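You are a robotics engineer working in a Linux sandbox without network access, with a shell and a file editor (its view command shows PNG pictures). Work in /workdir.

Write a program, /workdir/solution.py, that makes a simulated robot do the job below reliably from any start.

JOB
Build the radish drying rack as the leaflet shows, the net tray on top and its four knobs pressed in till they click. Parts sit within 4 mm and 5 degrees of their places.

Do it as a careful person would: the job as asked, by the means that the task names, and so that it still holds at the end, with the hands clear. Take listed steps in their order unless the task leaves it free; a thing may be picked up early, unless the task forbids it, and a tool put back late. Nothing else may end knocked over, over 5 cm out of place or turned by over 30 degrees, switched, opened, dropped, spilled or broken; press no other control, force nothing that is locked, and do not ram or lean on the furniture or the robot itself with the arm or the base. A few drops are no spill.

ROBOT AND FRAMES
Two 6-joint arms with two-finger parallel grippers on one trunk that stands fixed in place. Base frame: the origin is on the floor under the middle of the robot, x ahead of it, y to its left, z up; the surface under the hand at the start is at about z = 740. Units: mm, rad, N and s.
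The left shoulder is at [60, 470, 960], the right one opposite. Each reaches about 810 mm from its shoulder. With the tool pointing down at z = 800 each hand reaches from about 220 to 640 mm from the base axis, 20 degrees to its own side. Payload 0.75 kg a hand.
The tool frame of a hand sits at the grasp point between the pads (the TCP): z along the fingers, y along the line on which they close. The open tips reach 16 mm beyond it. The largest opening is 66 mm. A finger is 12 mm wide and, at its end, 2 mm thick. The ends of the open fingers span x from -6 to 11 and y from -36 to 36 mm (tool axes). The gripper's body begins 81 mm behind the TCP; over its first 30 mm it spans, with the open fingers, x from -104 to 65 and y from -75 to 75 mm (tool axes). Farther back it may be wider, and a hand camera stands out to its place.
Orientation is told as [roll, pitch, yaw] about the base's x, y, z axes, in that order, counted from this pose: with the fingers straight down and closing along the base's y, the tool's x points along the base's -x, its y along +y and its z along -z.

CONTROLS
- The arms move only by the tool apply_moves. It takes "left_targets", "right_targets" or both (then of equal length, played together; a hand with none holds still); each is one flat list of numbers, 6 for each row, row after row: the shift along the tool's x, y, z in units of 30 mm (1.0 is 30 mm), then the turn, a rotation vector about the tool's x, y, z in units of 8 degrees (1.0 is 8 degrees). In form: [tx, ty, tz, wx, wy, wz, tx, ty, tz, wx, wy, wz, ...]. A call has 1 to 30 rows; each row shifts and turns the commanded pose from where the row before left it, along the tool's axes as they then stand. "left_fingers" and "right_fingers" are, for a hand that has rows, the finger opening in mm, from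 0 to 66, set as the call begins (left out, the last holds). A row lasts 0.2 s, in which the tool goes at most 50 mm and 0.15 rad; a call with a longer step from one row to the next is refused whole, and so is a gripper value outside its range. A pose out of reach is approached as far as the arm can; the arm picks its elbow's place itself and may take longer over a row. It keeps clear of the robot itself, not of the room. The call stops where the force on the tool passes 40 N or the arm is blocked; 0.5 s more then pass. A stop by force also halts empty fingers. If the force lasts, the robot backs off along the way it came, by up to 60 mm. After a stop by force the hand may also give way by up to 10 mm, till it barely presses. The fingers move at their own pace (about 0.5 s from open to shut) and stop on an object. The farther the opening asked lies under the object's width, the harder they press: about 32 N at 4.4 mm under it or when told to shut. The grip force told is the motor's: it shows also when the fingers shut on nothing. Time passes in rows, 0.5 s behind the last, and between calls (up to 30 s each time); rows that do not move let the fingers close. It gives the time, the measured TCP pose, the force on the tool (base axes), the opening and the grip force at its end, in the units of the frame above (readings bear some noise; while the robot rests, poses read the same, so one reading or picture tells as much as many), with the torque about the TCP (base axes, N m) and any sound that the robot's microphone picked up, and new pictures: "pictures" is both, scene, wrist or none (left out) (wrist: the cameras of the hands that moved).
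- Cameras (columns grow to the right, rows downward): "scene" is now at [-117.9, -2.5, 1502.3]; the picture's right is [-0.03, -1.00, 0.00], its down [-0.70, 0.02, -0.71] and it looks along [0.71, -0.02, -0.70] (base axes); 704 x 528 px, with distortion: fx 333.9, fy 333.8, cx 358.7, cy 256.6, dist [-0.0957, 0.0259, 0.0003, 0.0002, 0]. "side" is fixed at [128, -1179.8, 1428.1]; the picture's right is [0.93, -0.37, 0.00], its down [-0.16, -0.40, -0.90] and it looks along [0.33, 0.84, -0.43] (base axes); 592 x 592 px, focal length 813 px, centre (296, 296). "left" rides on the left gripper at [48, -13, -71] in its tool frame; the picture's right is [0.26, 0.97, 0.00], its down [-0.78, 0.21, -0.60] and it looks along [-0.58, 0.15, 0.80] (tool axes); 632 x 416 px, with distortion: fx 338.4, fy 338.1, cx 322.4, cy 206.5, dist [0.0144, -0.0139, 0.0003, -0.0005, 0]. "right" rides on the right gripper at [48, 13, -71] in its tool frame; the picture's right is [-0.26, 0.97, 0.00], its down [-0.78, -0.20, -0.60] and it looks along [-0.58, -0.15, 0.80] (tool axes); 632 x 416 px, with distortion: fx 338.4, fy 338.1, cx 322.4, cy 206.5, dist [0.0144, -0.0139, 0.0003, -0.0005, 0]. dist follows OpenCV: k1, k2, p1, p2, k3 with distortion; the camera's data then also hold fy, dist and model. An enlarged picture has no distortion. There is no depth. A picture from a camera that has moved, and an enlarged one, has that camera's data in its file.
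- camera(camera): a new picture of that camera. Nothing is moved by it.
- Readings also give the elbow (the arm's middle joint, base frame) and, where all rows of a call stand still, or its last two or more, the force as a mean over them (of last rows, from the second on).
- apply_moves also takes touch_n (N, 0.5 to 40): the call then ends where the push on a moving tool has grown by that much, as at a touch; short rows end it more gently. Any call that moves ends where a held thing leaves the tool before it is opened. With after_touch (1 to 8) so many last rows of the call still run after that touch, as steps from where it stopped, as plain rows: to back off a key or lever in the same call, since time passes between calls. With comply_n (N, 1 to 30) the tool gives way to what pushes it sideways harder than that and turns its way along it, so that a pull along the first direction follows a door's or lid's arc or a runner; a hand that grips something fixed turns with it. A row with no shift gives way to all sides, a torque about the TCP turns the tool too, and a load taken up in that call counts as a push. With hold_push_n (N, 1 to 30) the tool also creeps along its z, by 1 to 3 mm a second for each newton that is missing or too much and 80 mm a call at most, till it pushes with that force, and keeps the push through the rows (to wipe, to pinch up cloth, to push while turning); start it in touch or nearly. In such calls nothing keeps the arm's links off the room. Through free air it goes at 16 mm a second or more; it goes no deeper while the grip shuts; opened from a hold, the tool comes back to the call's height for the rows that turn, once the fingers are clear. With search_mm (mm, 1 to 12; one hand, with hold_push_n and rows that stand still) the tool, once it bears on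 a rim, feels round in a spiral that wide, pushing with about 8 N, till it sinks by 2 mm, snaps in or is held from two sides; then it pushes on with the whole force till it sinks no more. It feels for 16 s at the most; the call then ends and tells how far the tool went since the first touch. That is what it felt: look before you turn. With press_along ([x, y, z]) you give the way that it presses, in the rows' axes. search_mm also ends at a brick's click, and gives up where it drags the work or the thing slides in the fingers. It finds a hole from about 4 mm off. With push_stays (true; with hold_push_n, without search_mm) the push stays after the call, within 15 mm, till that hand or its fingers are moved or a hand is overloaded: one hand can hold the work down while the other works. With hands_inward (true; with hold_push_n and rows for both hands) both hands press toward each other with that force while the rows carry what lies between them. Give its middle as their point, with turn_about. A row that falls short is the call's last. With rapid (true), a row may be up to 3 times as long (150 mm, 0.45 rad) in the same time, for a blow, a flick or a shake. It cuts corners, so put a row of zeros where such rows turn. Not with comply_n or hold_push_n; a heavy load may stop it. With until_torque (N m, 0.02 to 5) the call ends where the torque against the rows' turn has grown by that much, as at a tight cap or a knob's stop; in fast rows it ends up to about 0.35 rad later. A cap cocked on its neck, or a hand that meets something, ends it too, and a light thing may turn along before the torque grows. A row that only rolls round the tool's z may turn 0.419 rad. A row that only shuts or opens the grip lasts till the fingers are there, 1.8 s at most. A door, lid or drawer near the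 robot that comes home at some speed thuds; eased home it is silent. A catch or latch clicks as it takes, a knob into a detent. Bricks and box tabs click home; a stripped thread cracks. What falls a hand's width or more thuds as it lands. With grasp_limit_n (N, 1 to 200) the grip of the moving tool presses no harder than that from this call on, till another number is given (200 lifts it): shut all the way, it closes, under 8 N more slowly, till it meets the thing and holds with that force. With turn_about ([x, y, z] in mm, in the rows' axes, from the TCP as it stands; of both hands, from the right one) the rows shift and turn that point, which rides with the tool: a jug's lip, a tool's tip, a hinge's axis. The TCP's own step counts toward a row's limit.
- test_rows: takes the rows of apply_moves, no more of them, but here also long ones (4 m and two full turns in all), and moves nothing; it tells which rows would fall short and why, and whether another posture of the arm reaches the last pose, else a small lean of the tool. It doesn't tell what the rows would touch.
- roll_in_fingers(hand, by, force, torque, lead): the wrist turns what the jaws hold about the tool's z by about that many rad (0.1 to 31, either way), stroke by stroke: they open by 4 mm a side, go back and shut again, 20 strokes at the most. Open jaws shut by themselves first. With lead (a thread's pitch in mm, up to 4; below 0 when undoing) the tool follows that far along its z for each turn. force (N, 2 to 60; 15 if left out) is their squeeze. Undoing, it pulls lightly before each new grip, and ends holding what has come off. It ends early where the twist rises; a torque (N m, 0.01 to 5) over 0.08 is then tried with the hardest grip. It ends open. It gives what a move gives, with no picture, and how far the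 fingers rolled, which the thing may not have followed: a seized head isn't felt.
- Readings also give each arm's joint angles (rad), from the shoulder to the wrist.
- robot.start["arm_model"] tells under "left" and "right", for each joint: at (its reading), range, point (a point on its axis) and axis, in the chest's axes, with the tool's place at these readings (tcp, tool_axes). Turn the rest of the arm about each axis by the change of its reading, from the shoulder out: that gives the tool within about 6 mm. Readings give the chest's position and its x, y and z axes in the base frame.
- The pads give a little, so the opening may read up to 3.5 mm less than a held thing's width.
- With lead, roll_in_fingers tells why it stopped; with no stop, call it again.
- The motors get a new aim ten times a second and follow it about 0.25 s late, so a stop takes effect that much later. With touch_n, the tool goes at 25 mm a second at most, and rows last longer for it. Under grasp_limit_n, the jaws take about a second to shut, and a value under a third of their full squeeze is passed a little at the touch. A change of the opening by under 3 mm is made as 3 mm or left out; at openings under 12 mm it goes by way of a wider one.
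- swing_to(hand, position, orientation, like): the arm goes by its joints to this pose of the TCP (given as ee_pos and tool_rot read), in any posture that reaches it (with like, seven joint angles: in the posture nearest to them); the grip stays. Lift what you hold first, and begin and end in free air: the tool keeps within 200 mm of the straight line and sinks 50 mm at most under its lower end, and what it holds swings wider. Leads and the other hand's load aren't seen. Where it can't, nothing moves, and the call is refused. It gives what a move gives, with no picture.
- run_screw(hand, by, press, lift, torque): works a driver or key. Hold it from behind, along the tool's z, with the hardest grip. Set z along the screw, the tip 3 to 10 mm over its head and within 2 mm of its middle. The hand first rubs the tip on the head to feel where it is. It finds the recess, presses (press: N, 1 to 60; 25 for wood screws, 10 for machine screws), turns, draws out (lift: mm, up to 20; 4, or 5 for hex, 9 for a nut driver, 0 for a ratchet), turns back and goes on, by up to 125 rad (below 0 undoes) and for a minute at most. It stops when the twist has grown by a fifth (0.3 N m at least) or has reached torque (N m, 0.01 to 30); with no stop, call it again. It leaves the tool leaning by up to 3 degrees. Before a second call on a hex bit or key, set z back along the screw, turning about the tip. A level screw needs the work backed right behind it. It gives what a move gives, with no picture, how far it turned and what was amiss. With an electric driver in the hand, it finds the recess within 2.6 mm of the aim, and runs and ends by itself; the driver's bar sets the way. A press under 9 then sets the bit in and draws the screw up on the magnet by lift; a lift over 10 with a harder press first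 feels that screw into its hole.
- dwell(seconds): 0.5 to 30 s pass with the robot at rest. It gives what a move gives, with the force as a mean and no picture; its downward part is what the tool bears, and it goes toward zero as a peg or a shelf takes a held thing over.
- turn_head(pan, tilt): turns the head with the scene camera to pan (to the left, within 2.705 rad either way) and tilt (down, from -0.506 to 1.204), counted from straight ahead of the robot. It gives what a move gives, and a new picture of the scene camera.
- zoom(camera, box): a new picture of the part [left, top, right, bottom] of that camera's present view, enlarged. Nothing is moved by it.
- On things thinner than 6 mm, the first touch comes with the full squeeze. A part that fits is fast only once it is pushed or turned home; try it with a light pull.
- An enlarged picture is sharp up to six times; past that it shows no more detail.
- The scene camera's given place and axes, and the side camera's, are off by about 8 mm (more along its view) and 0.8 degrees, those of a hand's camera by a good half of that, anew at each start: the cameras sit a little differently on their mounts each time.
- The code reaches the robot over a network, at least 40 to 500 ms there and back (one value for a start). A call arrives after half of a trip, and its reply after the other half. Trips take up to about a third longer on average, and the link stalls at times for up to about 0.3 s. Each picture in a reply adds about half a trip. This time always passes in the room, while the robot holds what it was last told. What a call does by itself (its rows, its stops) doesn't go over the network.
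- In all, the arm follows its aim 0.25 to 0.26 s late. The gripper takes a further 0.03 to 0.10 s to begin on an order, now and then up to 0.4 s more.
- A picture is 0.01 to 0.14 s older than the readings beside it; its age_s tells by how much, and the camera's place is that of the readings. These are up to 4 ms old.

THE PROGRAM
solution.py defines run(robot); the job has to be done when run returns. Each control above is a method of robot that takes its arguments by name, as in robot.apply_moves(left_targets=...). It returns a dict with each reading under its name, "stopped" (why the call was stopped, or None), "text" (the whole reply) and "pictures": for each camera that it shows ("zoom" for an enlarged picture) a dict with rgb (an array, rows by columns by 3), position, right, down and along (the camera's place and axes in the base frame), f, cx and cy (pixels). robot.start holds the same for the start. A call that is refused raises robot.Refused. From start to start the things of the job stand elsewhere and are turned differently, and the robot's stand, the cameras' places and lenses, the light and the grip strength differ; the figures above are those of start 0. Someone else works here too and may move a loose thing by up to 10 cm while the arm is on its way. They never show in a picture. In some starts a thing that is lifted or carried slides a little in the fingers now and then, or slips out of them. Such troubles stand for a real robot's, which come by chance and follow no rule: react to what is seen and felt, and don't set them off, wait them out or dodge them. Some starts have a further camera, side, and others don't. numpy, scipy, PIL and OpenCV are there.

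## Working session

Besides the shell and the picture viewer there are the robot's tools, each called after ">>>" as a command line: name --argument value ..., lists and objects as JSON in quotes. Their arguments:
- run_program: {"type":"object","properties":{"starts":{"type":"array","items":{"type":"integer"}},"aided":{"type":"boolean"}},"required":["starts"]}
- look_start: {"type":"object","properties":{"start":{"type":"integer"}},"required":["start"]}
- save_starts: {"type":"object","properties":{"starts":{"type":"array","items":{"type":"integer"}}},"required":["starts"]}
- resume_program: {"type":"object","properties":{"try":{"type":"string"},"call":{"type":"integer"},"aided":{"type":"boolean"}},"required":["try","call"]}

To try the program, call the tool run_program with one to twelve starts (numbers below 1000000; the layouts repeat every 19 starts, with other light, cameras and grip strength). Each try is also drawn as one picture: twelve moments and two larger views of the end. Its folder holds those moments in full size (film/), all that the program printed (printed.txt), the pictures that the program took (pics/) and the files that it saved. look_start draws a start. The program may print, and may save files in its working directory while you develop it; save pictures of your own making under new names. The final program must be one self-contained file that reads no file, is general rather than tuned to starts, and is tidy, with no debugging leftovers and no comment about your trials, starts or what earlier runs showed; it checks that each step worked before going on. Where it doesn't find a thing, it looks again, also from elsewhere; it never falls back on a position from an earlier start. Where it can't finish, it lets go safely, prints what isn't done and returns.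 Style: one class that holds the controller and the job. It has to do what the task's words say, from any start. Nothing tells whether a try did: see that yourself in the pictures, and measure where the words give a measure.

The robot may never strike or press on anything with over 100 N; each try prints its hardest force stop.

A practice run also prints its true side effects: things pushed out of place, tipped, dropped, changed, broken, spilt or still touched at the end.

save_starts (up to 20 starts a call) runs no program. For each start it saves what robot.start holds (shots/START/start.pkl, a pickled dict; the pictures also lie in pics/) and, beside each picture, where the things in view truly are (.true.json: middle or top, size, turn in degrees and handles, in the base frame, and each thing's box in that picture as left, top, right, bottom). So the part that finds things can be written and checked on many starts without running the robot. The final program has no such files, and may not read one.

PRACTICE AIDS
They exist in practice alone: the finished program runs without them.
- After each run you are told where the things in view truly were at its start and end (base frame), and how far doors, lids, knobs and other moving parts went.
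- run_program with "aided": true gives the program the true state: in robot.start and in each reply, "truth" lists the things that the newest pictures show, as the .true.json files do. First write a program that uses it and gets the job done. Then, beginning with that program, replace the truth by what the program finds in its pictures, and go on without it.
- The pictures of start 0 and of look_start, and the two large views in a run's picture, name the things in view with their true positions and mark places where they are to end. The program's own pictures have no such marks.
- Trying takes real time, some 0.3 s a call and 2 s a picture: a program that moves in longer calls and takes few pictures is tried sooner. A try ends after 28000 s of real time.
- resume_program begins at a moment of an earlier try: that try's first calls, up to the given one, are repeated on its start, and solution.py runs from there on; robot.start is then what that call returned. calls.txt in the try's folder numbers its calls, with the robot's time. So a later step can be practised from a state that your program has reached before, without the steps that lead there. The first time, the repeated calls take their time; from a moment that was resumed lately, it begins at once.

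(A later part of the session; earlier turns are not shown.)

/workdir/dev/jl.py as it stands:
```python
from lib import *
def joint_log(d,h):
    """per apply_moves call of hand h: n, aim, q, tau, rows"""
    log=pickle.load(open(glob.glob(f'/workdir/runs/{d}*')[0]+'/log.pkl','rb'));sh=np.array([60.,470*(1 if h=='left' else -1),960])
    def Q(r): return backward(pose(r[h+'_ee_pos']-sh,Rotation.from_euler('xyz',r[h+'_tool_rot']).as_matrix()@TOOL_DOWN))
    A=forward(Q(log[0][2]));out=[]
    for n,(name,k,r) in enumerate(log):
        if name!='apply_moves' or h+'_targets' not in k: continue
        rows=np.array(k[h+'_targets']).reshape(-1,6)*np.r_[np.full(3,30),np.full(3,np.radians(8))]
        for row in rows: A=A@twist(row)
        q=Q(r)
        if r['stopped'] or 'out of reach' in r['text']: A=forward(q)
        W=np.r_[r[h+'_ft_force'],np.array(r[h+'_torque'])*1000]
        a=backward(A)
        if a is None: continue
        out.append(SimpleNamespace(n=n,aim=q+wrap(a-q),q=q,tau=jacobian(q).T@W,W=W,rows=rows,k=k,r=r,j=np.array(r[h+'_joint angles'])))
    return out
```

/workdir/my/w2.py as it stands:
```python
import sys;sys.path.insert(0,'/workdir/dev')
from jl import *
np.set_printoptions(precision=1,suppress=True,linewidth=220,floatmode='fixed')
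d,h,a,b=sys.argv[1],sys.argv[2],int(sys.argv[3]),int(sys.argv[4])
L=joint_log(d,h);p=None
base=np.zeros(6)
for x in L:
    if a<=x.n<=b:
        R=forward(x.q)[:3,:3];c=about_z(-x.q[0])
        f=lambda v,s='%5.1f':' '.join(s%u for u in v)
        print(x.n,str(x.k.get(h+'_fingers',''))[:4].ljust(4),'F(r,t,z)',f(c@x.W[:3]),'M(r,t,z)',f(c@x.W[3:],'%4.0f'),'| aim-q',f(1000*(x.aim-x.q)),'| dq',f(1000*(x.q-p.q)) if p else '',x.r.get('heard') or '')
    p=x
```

```bash
cd /workdir; for s in 88 91 93; do echo == $s; grep -E "STROKE|lower|left |!!!|HEARD|MOVE post" runs/068_start$s/dbg.txt | cut -c1-170; done
```

```text
== 88
[26 73s] calibrated left 7 res 0.2 0.3 0.4 0.1 0.1 0.1 err -0.4 0.0 -0.2 0.1 1.1 -5.3 | 3.5 -0.9 -0.2 -0.0 0.1 -0.1
[48 135s] MOVE knob 355.8 -28.4 751.6 -> 310.0 100.0 751.6 left cost 1.3 tilt-in-hand 90
[73 199s]   lower True -0.7 -0.3 0.8 -0.1 0.1 0.6
[97 271s] MOVE post 447.2 211.5 756.0 -> 574.4 96.3 772.0 left cost 1.1 tilt-in-hand 18
[131 323s]     STROKE True went 0.4 -0.6 -15.2 off 1.9 -1.8 -8.3 F -3.1 1.8 2.0 -> t3 z801 sway 
[131 323s]   lower True 1.7 -1.2 -8.3 0.7 0.3 -0.5
[134 326s] !!! the post is not where it was < look<look<leave<leave<move<move<fill_corner
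[140 335s] MOVE post 495.7 210.3 756.0 -> 572.5 102.4 772.0 left cost 1.2 tilt-in-hand 18
[160 374s]   lower False -1.3 1.7 11.7 0.2 1.0 0.1
[185 401s]     STROKE True went 0.3 0.6 -17.1 off 0.6 -0.2 -11.6 F -3.8 2.0 2.3 -> t0 z801 sway 
[185 401s]   lower True 0.5 0.1 -11.6 -0.0 0.2 0.3
[188 405s]   left OK 110.0 -68.0 32.0 tilt 1.0
[188 405s] MOVE post 543.9 209.8 756.0 -> 440.0 135.8 772.0 left cost 0.8 tilt-in-hand 18
[222 444s]     STROKE True went -0.0 0.3 -18.2 off -0.3 -0.0 -13.1 F 0.6 0.0 3.5 -> t0 z801 sway 0
[222 444s]   lower True 0.0 -0.3 -13.1 -0.2 -0.4 -0.5
[225 448s]   left OK 109.8 68.3 32.2 tilt 0.4
[225 448s] MOVE post 484.0 -164.5 756.0 -> 519.1 -109.8 772.0 right cost 0.9 tilt-in-hand 18
[258 495s]     STROKE True went -0.1 -0.7 -19.3 off -1.3 -0.2 -14.3 F -0.8 -0.2 3.7 -> t0 z801 sway 00
[258 495s]   lower True -1.2 -0.6 -14.3 -0.1 -0.1 0.8
[261 498s]   left OK -109.9 -67.6 32.5 tilt 0.4
[261 498s] MOVE post 530.8 -177.3 756.0 -> 387.4 -78.1 772.0 right cost 1.3 tilt-in-hand 26
[279 523s]   lower False -1.5 -0.6 13.3 -0.2 0.4 -0.0
[303 549s]     STROKE True went -0.3 -0.5 -20.1 off -0.4 -0.4 -13.8 F -0.8 -0.6 3.9 -> t0 z801 sway 000
[303 549s]   lower True 0.4 0.5 -13.8 1.1 -1.0 0.7
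[306 552s]   left OK -110.1 67.9 32.1 tilt 0.7
[313 574s] MOVE slatted tray 489.2 463.9 740.0 -> 479.8 12.0 830.0 left cost 1.1 tilt-in-hand 0
[349 625s]   lower True 0.2 0.4 0.2 0.7 -0.6 0.0
[352 628s]   left OK 0.0 0.3 90.1 tilt 0.2
[360 652s] MOVE post 589.0 208.5 756.0 -> 572.2 102.5 862.0 left cost 1.1 tilt-in-hand 26
[393 694s]     STROKE True went 1.3 -0.8 -16.3 off 0.7 -0.1 -11.8 F 0.9 -0.5 1.7 -> t0 z891 sway 0000
[393 694s]   lower True 1.1 -0.5 -11.8 -0.5 -0.6 -0.1
[396 698s]   left OK 109.9 -68.2 32.0 tilt 0.4
[396 698s] MOVE post 577.5 -191.4 756.0 -> 439.6 136.0 862.1 right cost 4.6 tilt-in-hand 50
[432 752s]     STROKE True went -1.2 -0.6 -20.0 off -1.6 -1.5 -13.5 F -1.2 -1.2 1.4 -> t0 z891 sway 00000
[432 752s]   lower True -1.6 -1.6 -13.5 0.4 0.4 0.9
[435 756s]   left OK 109.8 68.3 32.5 tilt 0.3
[435 756s] MOVE post 624.1 -204.2 756.0 -> 520.1 -110.9 861.9 right cost 1.0 tilt-in-hand 26
[468 798s]     STROKE True went 0.0 0.2 -18.3 off 0.3 0.2 -13.4 F -0.7 0.2 3.5 -> t0 z891 sway 000000
[468 798s]   lower True 0.7 0.8 -13.4 0.8 -0.6 0.6
[471 802s]   left OK -109.8 -68.0 32.0 tilt 0.4
[471 802s] !!! a part cannot be brought to its place < move<move<fill_corner<advance<advance
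[478 824s] !!! a part cannot be brought to its place < move<move<fill_corner<advance<advance
[485 846s] !!! a part cannot be brought to its place < move<move<fill_corner<advance<advance
[492 868s] !!! a part cannot be brought to its place < move<move<fill_corner<advance<advance
[499 890s] !!! a part cannot be brought to its place < move<move<fill_corner<advance<advance
[506 912s] !!! a part cannot be brought to its place < move<move<fill_corner<advance<advance
== 91
[24 73s] calibrated left 7 res 0.3 0.5 0.4 0.1 0.1 0.1 err -0.3 -0.2 0.4 3.4 0.2 0.5 | -1.4 -2.2 0.2 0.2 -0.1 -0.1
[67 192s]   lower True -0.2 1.1 1.0 0.1 0.2 -0.4
[70 196s] MOVE knob 334.6 19.4 751.7 -> 310.0 160.0 751.6 left cost 0.9 tilt-in-hand 90
[95 254s]   lower True 0.3 -0.9 0.6 0.2 -0.3 0.3
[126 327s]   lower True -0.6 -0.5 1.2 0.0 0.1 0.4
[147 399s] MOVE post 490.0 94.0 756.0 -> 516.3 46.8 772.0 left cost 1.1 tilt-in-hand 18
[169 436s]   lower False -1.5 0.7 12.4 0.6 0.8 0.3
[180 446s]   lower False -2.0 1.6 11.6 -0.8 -0.3 0.1
[205 473s]     STROKE True went 0.7 -0.3 -16.3 off 0.3 0.2 -10.4 F 3.2 -2.0 2.6 -> t1 z801 sway 
[205 473s]   lower True 0.2 -0.1 -10.4 -0.3 0.1 -0.3
[208 477s]   left OK -109.8 68.6 32.1 tilt 0.4
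[208 477s] MOVE post 537.6 99.6 756.0 -> 385.1 10.6 772.0 left cost 1.9 tilt-in-hand 26
[242 519s]     STROKE True went 0.0 -0.2 -16.7 off -0.8 0.9 -12.6 F -0.5 0.1 3.1 -> t0 z801 sway 0
[242 519s]   lower True -1.2 0.7 -12.6 -0.3 0.5 -0.1
[245 523s]   left OK -110.0 -68.2 31.9 tilt 0.9
[245 523s] MOVE post 409.8 -265.2 756.0 -> 576.4 -163.5 772.0 right cost 1.1 tilt-in-hand 18
[280 576s]     STROKE True went 2.2 1.4 -17.5 off 1.1 0.5 -12.5 F 1.8 0.6 2.9 -> t0 z801 sway 00
[280 576s]   lower True 3.1 -1.8 -12.4 -1.3 -2.8 -0.0
[283 579s]   left OK 110.0 68.7 31.9 tilt 0.1
[283 579s] MOVE post 457.1 -267.7 756.0 -> 444.4 -201.3 772.0 right cost 1.0 tilt-in-hand 10
[317 620s]     STROKE True went 0.6 -0.2 -16.6 off -0.7 -0.5 -13.3 F 0.9 -0.4 3.8 -> t0 z801 sway 000
[317 620s]   lower True -0.0 -0.6 -13.3 -0.5 -1.0 0.2
[320 624s]   left OK 110.1 -68.4 32.1 tilt 0.3
[330 644s] !!! the board is not to be seen < survey<survey<advance<advance
[339 664s] !!! the board is not to be seen < survey<survey<advance<advance
[342 670s] MOVE slatted tray 534.9 296.3 740.0 -> 480.9 -77.6 830.0 left cost 2.9 tilt-in-hand 12
[366 714s]   lower False 0.0 -1.5 13.8 0.1 -0.5 -0.0
[388 735s]   lower True 0.0 0.4 0.6 -0.1 0.6 -0.3
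[391 739s]   left OK -0.5 0.1 89.9 tilt 0.1
[402 761s] !!! the board is not to be seen < survey<survey<advance<advance
[411 781s] !!! the board is not to be seen < survey<survey<advance<advance
[420 800s] !!! the board is not to be seen < survey<survey<advance<advance
[429 819s] !!! the board is not to be seen < survey<survey<advance<advance
[438 838s] !!! the board is not to be seen < survey<survey<advance<advance
[447 856s] !!! the board is not to be seen < survey<survey<advance<advance
== 93
[26 73s] calibrated left 7 res 0.2 0.4 0.6 0.1 0.1 0.1 err 0.2 0.2 -0.0 0.1 -1.1 -1.9 | -10.1 -0.2 0.2 0.1 -0.2 0.0
[48 136s] MOVE knob 329.9 30.9 751.6 -> 390.0 240.0 751.6 left cost 0.9 tilt-in-hand 90
[75 202s]   lower True -0.2 -0.1 -0.6 -0.0 -0.1 -0.2
[118 309s]   lower True 0.3 -0.7 1.2 -0.1 0.2 -0.1
[121 313s] MOVE post 462.6 133.3 756.0 -> 512.7 58.0 772.0 left cost 1.0 tilt-in-hand 18
[158 364s]     STROKE True went 1.1 -0.7 -19.6 off 0.1 -0.8 -12.9 F 1.8 -2.1 1.7 -> t1 z801 sway 
[158 364s]   lower True 1.3 -0.5 -12.9 0.3 -1.2 -0.8
[161 368s]   left OK -110.0 68.3 31.8 tilt 0.6
[161 368s] MOVE post 510.9 135.1 756.0 -> 376.3 61.9 772.0 left cost 0.9 tilt-in-hand 18
[195 407s]     STROKE True went 0.2 -1.4 -16.8 off 0.3 0.2 -12.1 F -1.7 3.0 2.0 -> t0 z801 sway 0
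[195 407s]   lower True 0.2 -0.3 -12.1 -0.7 -0.0 0.3
[198 411s]   left OK -109.9 -67.9 32.3 tilt 0.6
[198 411s] MOVE post 491.3 -229.4 756.0 -> 507.9 -160.6 772.0 right cost 0.8 tilt-in-hand 18
[233 458s]     STROKE True went -0.3 -0.3 -17.2 off -0.5 -0.4 -12.4 F -0.6 0.6 3.6 -> t0 z801 sway 00
[233 458s]   lower True 0.0 -0.1 -12.4 0.3 -0.7 0.4
[236 462s]   left OK 110.0 67.8 32.1 tilt 0.4
[236 462s] MOVE post 539.6 -228.4 756.0 -> 372.1 -158.9 772.0 right cost 1.0 tilt-in-hand 18
[270 502s]     STROKE True went 0.6 0.2 -16.9 off 0.1 -0.4 -12.3 F -2.1 -1.2 1.5 -> t0 z801 sway 000
[270 502s]   lower True -0.4 -0.6 -12.3 -0.3 0.5 0.1
[273 506s]   left OK 109.8 -67.5 31.7 tilt 1.0
[278 513s] MOVE slatted tray 499.0 355.4 740.0 -> 442.3 -50.5 830.0 left cost 2.0 tilt-in-hand 12
[311 565s]   lower True 0.4 0.5 1.0 0.8 -1.0 -0.3
[314 570s]   left OK -0.3 -0.2 90.0 tilt 0.2
[320 579s] MOVE post 558.9 135.1 756.0 -> 512.9 58.2 862.0 left cost 1.2 tilt-in-hand 26
[353 629s]     STROKE True went 0.9 -1.6 -17.3 off 0.8 -0.9 -12.5 F 2.2 -2.1 2.2 -> t0 z891 sway 0000
[353 629s]   lower True 1.1 -0.9 -12.5 -0.4 -0.1 -0.1
[356 633s]   left OK -109.7 68.1 31.7 tilt 0.5
[356 633s] MOVE post 607.1 136.4 756.0 -> 376.5 61.9 862.0 left cost 1.1 tilt-in-hand 26
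[390 676s]     STROKE True went 0.2 0.6 -18.6 off 0.4 0.3 -13.6 F -0.9 -1.3 2.0 -> t0 z891 sway 00000
[390 676s]   lower True 0.5 -0.1 -13.6 -0.7 -0.3 0.2
[393 680s]   left OK -110.5 -67.9 32.1 tilt 1.3
[393 680s] MOVE post 586.6 -227.5 756.0 -> 507.5 -160.7 862.1 right cost 1.0 tilt-in-hand 18
[430 731s]     STROKE True went -0.1 0.0 -17.2 off 0.2 0.0 -12.3 F 0.8 0.0 2.6 -> t0 z891 sway 000000
[430 731s]   lower True 0.0 0.4 -12.3 0.4 0.1 0.4
[433 735s]   left OK 109.7 68.1 31.9 tilt 0.3
[433 735s] MOVE post 634.9 -226.7 756.0 -> 371.8 -158.8 861.7 right cost 1.0 tilt-in-hand 18
[468 779s]     STROKE True went 0.3 0.3 -17.9 off 0.2 -0.0 -12.8 F -1.6 -1.2 2.0 -> t0 z891 sway 0000000
[468 779s]   lower True -0.1 -0.0 -12.8 0.0 0.4 -0.6
[471 782s] !!! the post is not where it was < look<look<leave<leave<move<move<fill_corner
[509 841s]   lower True 0.1 -0.1 -0.3 0.2 0.1 -0.0
[512 846s]   left OK -0.2 0.1 89.7 tilt 0.2
[517 854s] MOVE knob 390.2 232.1 751.6 -> 513.0 58.1 954.3 left cost 2.7 tilt-in-hand 90
[543 899s]   lower True -0.3 -0.2 -0.8 0.0 0.6 -0.1
[546 903s]   left OK -110.3 68.0 33.8 tilt 0.9
[557 921s] HEARD snap
[561 927s] MOVE knob 306.0 122.8 751.6 -> 376.4 61.8 954.7 left cost 3.4 tilt-in-hand 90
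[592 973s]   lower True 0.4 0.2 -0.8 -0.3 0.4 0.2
[595 977s]   left OK -110.7 -68.2 33.7 tilt 1.1
[606 997s] HEARD snap
[643 1057s]   lower True -0.1 -0.1 -0.6 -0.1 0.7 -0.9
[646 1060s]   left OK 110.5 68.1 33.7 tilt 1.6
[657 1080s] HEARD snap
[693 1131s]   lower True 0.3 0.5 -0.1 0.7 0.5 0.1
[696 1135s]   left OK 110.7 -68.2 33.8 tilt 0.9
[710 1156s] HEARD snap
```

```bash
cd /workdir && sed -n '/^\[97 /,/^\[140 /p' runs/068_start88/dbg.txt | cut -c1-170; python my/w2.py 068_start88 left 116 133;  grep -E "STROKE|lower|left |!!!|HEARD|MOVE|survey" runs/068_start89/dbg.txt | cut -c1-250 | sed -n '8,75p'
```

```text
[97 271s] survey {} net tray 504,-434,0; slatted tray 489,464,0; drip tray 479,9,0; board 471,211,0; board 507,-171,0; knob 310,95,12; knob 308,-11,12; knob 338,-265,12; 
[97 271s] MOVE post 447.2 211.5 756.0 -> 574.4 96.3 772.0 left cost 1.1 tilt-in-hand 18
[99 285s]   look l post rel 0.5 0.9 0.3 moved 0.3 1.0 -0.0 a=0.99/77 all=0.88/196 
[99 285s]     square n=0 off 0.3 0.1 0.1
[104 290s]     settle z=60.4 n=3 off 0.4 -0.1 -0.1 F -1.5 0.3 0.2
[105 291s]   grip 17.6
[108 295s]     lift n=3 1.1 -0.1 25.1 F 1.4 -1.8 -1.3
[109 295s]   look l   hold -0.2 0.3 -0.8 0.2 0.3 -0.1 a=0.88/120
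[111 302s]   look l drip tray rel 0.4 0.6 0.0 moved -0.1 0.7 -0.0 a=0.95/155 all=0.95/155  hold -0.0 -0.0 0.1 0.0 -0.0 -0.1 a=0.88/132
[113 304s]     settle z=44.0 n=2 off 2.1 -1.5 3.5 F -4.7 3.3 -0.1
[113 304s]     square n=0 off -0.1 -0.3 -0.0
[117 307s]     glide n=3 from 3.0 -1.8 27.5 to 0.2 0.5 16.7 F 2.7 -1.6 -0.3
[118 308s]   look l drip tray rel 0.5 -0.3 1.1 moved -0.1 0.0 -0.0 a=0.95/149 all=0.95/149  hold -0.0 0.0 0.0 0.0 0.0 -0.0 a=0.84/131
[120 310s]     glide n=2 from -0.3 0.7 15.5 to -0.4 -0.2 13.4 F 3.0 -1.7 0.2
[124 314s]     glide n=4 from -0.4 -0.2 13.4 to 1.5 -1.0 6.7 F 1.3 -0.2 1.0
[125 315s]   look l   hold -0.2 -0.1 -0.1 -0.4 0.1 0.7 a=0.82/122
[127 317s]     glide n=2 from 1.4 -1.1 6.7 to 0.0 -0.4 0.5 F 2.8 -0.7 2.3
[128 318s]     bear post went -2.3 1.9 -8.1 F 2.8 -2.6 2.1 t0 z801 sway  -> t3 z801 sway 
[131 323s]     STROKE True went 0.4 -0.6 -15.2 off 1.9 -1.8 -8.3 F -3.1 1.8 2.0 -> t3 z801 sway 
[131 323s]   lower True 1.7 -1.2 -8.3 0.7 0.3 -0.5
[134 326s]   look l post rel -0.5 6.1 0.5 moved -1.5 5.8 0.0 a=0.01/104 all=0.58/246 
[134 326s] !!! the post is not where it was < look<look<leave<leave<move<move<fill_corner
[140 335s] survey {} net tray 504,-434,0; slatted tray 489,464,0; drip tray 480,12,0; board 507,-171,0; board 472,211,0; knob 309,95,12; knob 308,-11,12; knob 338,-265,12
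116      F(r,t,z)   3.0  -0.3   0.1 M(r,t,z)  -31   76   30 | aim-q   1.3 -19.7  30.2   8.3 -24.6  -6.0 | dq   0.5   2.3   3.6  -1.2  -6.8   0.8 
117      F(r,t,z)   3.1   0.3  -0.3 M(r,t,z)  -21   96  -20 | aim-q  -0.7 -17.8  27.4   9.0 -23.6  -8.3 | dq   0.3  -0.7   8.1   0.1  -7.4  -0.0 
118      F(r,t,z)   3.2   0.9   0.2 M(r,t,z)  -43   93  -20 | aim-q  -0.3 -16.9  21.4   7.7 -19.5  -7.1 | dq  -0.4  -0.9   6.0   1.4  -4.0  -1.2 
119      F(r,t,z)   3.2  -0.3   0.2 M(r,t,z)  -29   90  -10 | aim-q  -0.9 -13.9  19.7   7.5 -17.8  -6.6 | dq   0.0  -0.4   1.7   0.4  -4.3  -1.3 
120      F(r,t,z)   3.4   0.4   0.2 M(r,t,z)  -39   70   40 | aim-q  -0.2 -12.1  17.4   7.3 -17.3  -5.9 | dq  -1.6   1.0   4.8   0.7  -5.7  -2.0 
121      F(r,t,z)   0.1   0.3   0.2 M(r,t,z)  -43   92    0 | aim-q   0.6  -7.7  16.1   7.1 -18.5  -5.1 | dq  -0.1  -0.3   1.4   0.1  -3.1  -0.2 
122      F(r,t,z)  -0.6   0.1   1.0 M(r,t,z)  -43   93    0 | aim-q   0.7  -3.6  18.4   8.2 -17.9  -5.6 | dq   0.7   0.1   4.0  -1.1 -11.1   0.8 
123      F(r,t,z)   1.5  -0.2   0.3 M(r,t,z)  -57   95  -10 | aim-q   1.0  -5.9  21.2   5.8 -16.4  -4.1 | dq  -0.3   2.4  14.6   2.9 -18.8  -2.4 
124      F(r,t,z)   1.2   0.6   1.0 M(r,t,z)  -27   54    0 | aim-q   1.4  -7.3  29.6   4.7 -22.4  -3.5 | dq  -0.3   1.3  -1.6   1.3  -0.6  -1.0 
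125      F(r,t,z)   0.2  -0.6   1.5 M(r,t,z)  -35   98  -30 | aim-q   1.0  -6.1  26.3   6.3 -19.3  -5.5 | dq   0.4  -1.2   3.3  -1.6  -3.1   2.0 
126      F(r,t,z)   1.7   0.1   0.1 M(r,t,z)  -25   68    0 | aim-q   2.0  -5.5  22.8   5.9 -18.5  -4.3 | dq  -0.2  -0.6  16.5   0.4 -13.9  -0.9 
127      F(r,t,z)   2.7   1.1   2.3 M(r,t,z)  -69  111   10 | aim-q   4.0  -5.7  23.0   2.8 -17.5  -0.8 | dq  -0.9   1.1   3.6   2.9  -5.6  -2.6 
128      F(r,t,z)   3.8  -0.4   2.1 M(r,t,z)   -5   58   10 | aim-q   2.9  -8.4  20.2   6.1 -14.9  -4.6 | dq   1.1  -1.9  31.0  -2.5 -26.2   2.4 
129      F(r,t,z)  -3.3  -0.4   0.4 M(r,t,z)   32   24    0 | aim-q   2.2  -4.6  10.7   8.1 -13.1  -5.1 | dq   0.7  14.2 -48.4  -3.2  38.2   2.7 
130      F(r,t,z)  -5.3  -0.4   0.6 M(r,t,z)   30  146   10 | aim-q   1.7  -0.3   6.5   6.9 -16.3  -4.1 | dq  -0.5   7.9   1.6   1.8  -6.4  -2.6 
131      F(r,t,z)  -3.6  -0.4   2.0 M(r,t,z)   25  118  -20 | aim-q   0.1   2.7  14.2   9.5 -19.9  -9.1 | dq   0.3   6.9  -8.1  -1.8  -5.9   3.0 
132 38.2 F(r,t,z)  -2.0   0.9   1.3 M(r,t,z)  -41   57   20 | aim-q  -0.8   1.7  11.8   9.7 -16.4 -10.0 | dq   0.9   1.1   2.4  -0.3  -3.5   0.9 
133      F(r,t,z)   5.6   0.4  -1.3 M(r,t,z)    3 -122  -20 | aim-q  -0.0 -32.7  17.7   6.6  -9.1  -6.8 | dq  -3.8 -103.1  49.3   1.9  74.9  -2.2 
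[106 304s] MOVE knob 394.0 144.8 751.6 -> 450.0 -460.0 751.6 right cost 6.6 tilt-in-hand 90
[137 380s]   lower True 0.9 1.2 1.0 -0.3 0.3 -0.2
[140 385s] !!! the knob is not where it was < look<look<leave<leave<move<move<lay_aside
[145 392s] survey {} net tray 492,-178,0; slatted tray 499,625,-0; drip tray 578,192,0; board 422,419,0; board 443,4,0; knob 328,759,12; knob 329,-181,12; knob 326,-91,12; knob 450,-469,12 built 1
[163 461s] survey {} net tray 492,-178,0; slatted tray 499,625,0; drip tray 441,189,0; board 422,419,0; board 443,4,0; knob 328,759,12; knob 329,-181,12; knob 326,-91,12; knob 450,-469,12 built 1
[163 461s] MOVE post 397.7 418.1 756.0 -> 508.9 299.4 772.0 left cost 1.0 tilt-in-hand 10
[200 531s]     STROKE True went 1.8 -0.1 -16.8 off 0.1 0.3 -12.5 F -0.1 0.5 3.8 -> t0 z801 sway 
[200 531s]   lower True 1.2 0.1 -12.5 -0.3 -1.4 0.3
[203 536s]   left OK -110.2 67.8 32.4 tilt 0.6
[203 536s] MOVE post 445.1 421.2 756.0 -> 371.4 300.0 772.0 left cost 1.0 tilt-in-hand 10
[235 586s]     STROKE True went -0.1 0.1 -18.6 off -0.3 0.1 -13.5 F -0.1 -0.8 3.5 -> t0 z801 sway 0
[235 586s]   lower True -0.0 0.0 -13.5 -0.0 -0.3 0.1
[238 591s]   left OK -110.2 -68.3 32.3 tilt 0.3
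[238 591s] MOVE post 419.1 3.7 756.0 -> 508.8 81.8 772.0 left cost 1.1 tilt-in-hand 18
[273 646s]     STROKE True went -0.2 -0.2 -17.6 off 0.4 -1.2 -12.5 F -4.7 3.5 2.2 -> t3 z801 sway 00
[273 646s]   lower True 0.1 -0.7 -12.5 0.4 0.7 0.3
[276 651s] !!! the post is not where it was < look<look<leave<leave<move<move<fill_corner
[281 660s] survey {} net tray 492,-178,0; slatted tray 499,625,0; drip tray 441,189,0; board 423,418,0; board 444,4,0; knob 328,759,12; knob 329,-181,12; knob 326,-91,12; knob 450,-469,12; post 550,77,9 built 3
[281 660s] MOVE post 467.6 4.1 756.0 -> 509.3 79.5 772.0 left cost 1.3 tilt-in-hand 26
[295 699s] !!! the drip tray is not where it was < look<look<leave<leave<move<move<fill_corner
[301 710s] survey {} net tray 492,-178,0; slatted tray 499,625,-0; drip tray 441,189,-0; board 423,418,0; board 444,3,0; knob 328,759,12; knob 329,-181,12; knob 326,-91,12; knob 450,-469,12; post 578,25,9 built 3
[301 710s] MOVE post 530.0 829.8 1007.2 -> 509.3 79.5 772.0 left cost 1.6 tilt-in-hand 12
[308 736s] !!! the post cannot be set down as it is held < leave<leave<move<move<fill_corner<advance<advance
[314 746s] survey {} net tray 492,-178,0; slatted tray 499,625,-0; drip tray 441,189,0; board 423,418,0; board 444,3,0; knob 328,759,12; knob 329,-181,12; knob 326,-91,12; knob 450,-469,12; post 580,27,9 built 3
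[314 746s] MOVE post 492.6 745.6 1024.0 -> 373.3 79.1 772.0 left cost 1.6 tilt-in-hand 1
[340 799s]     STROKE True went 0.8 -1.8 -16.7 off -0.3 0.3 -12.4 F -0.4 -0.1 4.4 -> t0 z801 sway 00
[340 799s]   lower True 0.4 -0.4 -12.4 -1.0 -1.4 -0.0
[343 804s]   left OK 109.9 -67.9 32.3 tilt 0.3
[343 804s] MOVE post 580.0 27.1 749.5 -> 310.0 260.0 749.5 left cost 5.3 tilt-in-hand 57
[345 810s] !!! the post is not where it was < look<look<seize<move<move<lay_aside<clear_site
[350 820s] survey {} net tray 492,-178,0; slatted tray 499,625,-0; drip tray 441,189,0; board 423,418,0; board 444,3,0; knob 328,759,12; knob 329,-181,12; knob 326,-91,12; knob 450,-469,12; post 580,27,9 built 4
[350 820s] MOVE post 580.0 27.2 749.5 -> 310.0 260.0 749.5 left cost 4.8 tilt-in-hand 57
[352 839s] !!! the post is not where it was < look<look<seize<move<move<lay_aside<clear_site
[357 848s] survey {} net tray 492,-178,0; slatted tray 499,625,-0; drip tray 441,189,-0; board 423,418,0; board 444,3,0; knob 328,759,12; knob 329,-181,12; knob 326,-91,12; knob 450,-469,12; post 569,43,9 built 4
[357 848s] MOVE post 515.8 3.7 756.0 -> 509.3 79.5 772.0 left cost 1.9 tilt-in-hand 26
[392 917s]     STROKE True went 1.1 -1.3 -16.6 off 1.2 -2.0 -10.2 F -2.1 0.9 2.7 -> t2 z801 sway 000
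[392 917s]   lower True 1.9 -1.7 -10.2 -0.2 -0.4 0.0
[393 918s] HEARD thud, thud, thud
[395 922s] !!! the post is not where it was < look<look<leave<leave<move<move<fill_corner
[413 984s] survey {'post': 1} net tray 492,-178,0; slatted tray 499,625,-0; drip tray 442,194,0; board 423,418,0; board 444,3,0; knob 328,759,12; knob 329,-181,12; knob 326,-91,12; knob 450,-469,12; post 459,177,17; post 710,224,9; post 643,287,9 bui
[413 984s] MOVE post 458.9 177.4 757.5 -> 310.0 160.0 749.5 left cost 0.8 tilt-in-hand 90
[438 1030s]   lower True 0.0 2.2 -0.6 -0.1 -0.2 -0.6
[441 1034s] MOVE post 642.5 286.6 749.5 -> 390.0 700.0 749.5 left cost 3.3 tilt-in-hand 123
[467 1082s]   lower True 0.0 -0.5 0.6 0.0 -0.5 -0.1
[470 1087s] MOVE post 389.3 694.6 749.5 -> 506.3 305.9 772.0 left cost 2.1 tilt-in-hand 57
[482 1118s] !!! the post slipped out of the left hand < send<hand_view<look<look<move<move<fill_corner
[501 1181s] survey {'post': 1} net tray 492,-178,0; slatted tray 499,625,-0; drip tray 442,194,0; board 423,418,0; board 444,3,0; knob 328,759,12; knob 329,-181,12; knob 326,-91,12; knob 450,-469,12; post 326,702,9; post 254,160,9; post 710,224,9 bui
[501 1181s] MOVE post 254.1 160.1 749.5 -> 310.0 160.0 749.5 left cost 1.6 tilt-in-hand 102
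[526 1234s]   lower True -0.3 -1.8 2.2 0.1 -0.1 -0.4
[529 1239s] MOVE post 326.1 701.8 749.5 -> 506.3 305.9 772.0 left cost 1.8 tilt-in-hand 57
[557 1306s]   lower False 1.3 2.4 14.0 -0.4 0.1 0.2
[583 1342s]     STROKE True went -0.1 0.6 -18.1 off -0.2 -0.0 -12.4 F 1.8 -0.9 2.2 -> t180 z801 sway 
[583 1342s]   lower True -0.3 -0.1 -12.4 -0.5 0.2 0.2
[586 1347s]   left OK -110.5 67.8 32.5 tilt 0.4
[586 1347s] MOVE post 494.5 420.3 756.0 -> 370.9 302.7 772.0 left cost 1.0 tilt-in-hand 10
[624 1408s]     STROKE True went 1.5 -0.4 -18.1 off 0.3 0.3 -13.3 F 0.7 -0.7 2.3 -> t0 z801 sway 9
[624 1408s]   lower True 0.7 0.1 -13.3 -0.4 -0.7 0.4
[627 1413s]   left OK -110.1 -68.1 32.4 tilt 0.3
[627 1413s] MOVE post 516.3 3.2 756.0 -> 512.4 87.9 772.0 left cost 1.6 tilt-in-hand 26
[629 1420s] !!! the post is not where it was < look<look<seize<move<move<fill_corner<advance
[637 1447s] survey {} net tray 492,-178,0; slatted tray 499,625,0; drip tray 442,194,0; board 423,418,0; board 444,3,0; knob 328,759,12; knob 329,-181,12; knob 326,-91,12; knob 450,-469,12; post 251,159,9; post 710,224,9; post 579,42,9 built 3
[637 1447s] MOVE post 250.7 159.1 749.5 -> 310.0 160.0 749.5 left cost 1.7 tilt-in-hand 102
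[663 1500s]   lower True 0.3 -1.8 1.7 -0.3 -0.2 0.0
[666 1505s] MOVE post 516.3 3.2 756.0 -> 513.7 85.7 772.0 left cost 1.6 tilt-in-hand 26
[669 1516s] !!! the post is not where it was < look<look<seize<move<move<fill_corner<advance
[688 1579s] survey {'post': 1} net tray 492,-178,0; slatted tray 499,625,-0; drip tray 442,194,0; board 423,418,0; board 444,3,0; knob 328,759,12; knob 329,-181,12; knob 326,-91,12; knob 450,-469,12; post 251,159,9; post 710,224,9 built 3
[688 1579s] MOVE post 251.5 158.8 749.5 -> 310.0 160.0 749.5 left cost 1.7 tilt-in-hand 102
[717 1638s]   lower True -0.0 -0.1 -0.3 0.1 0.4 0.6
```

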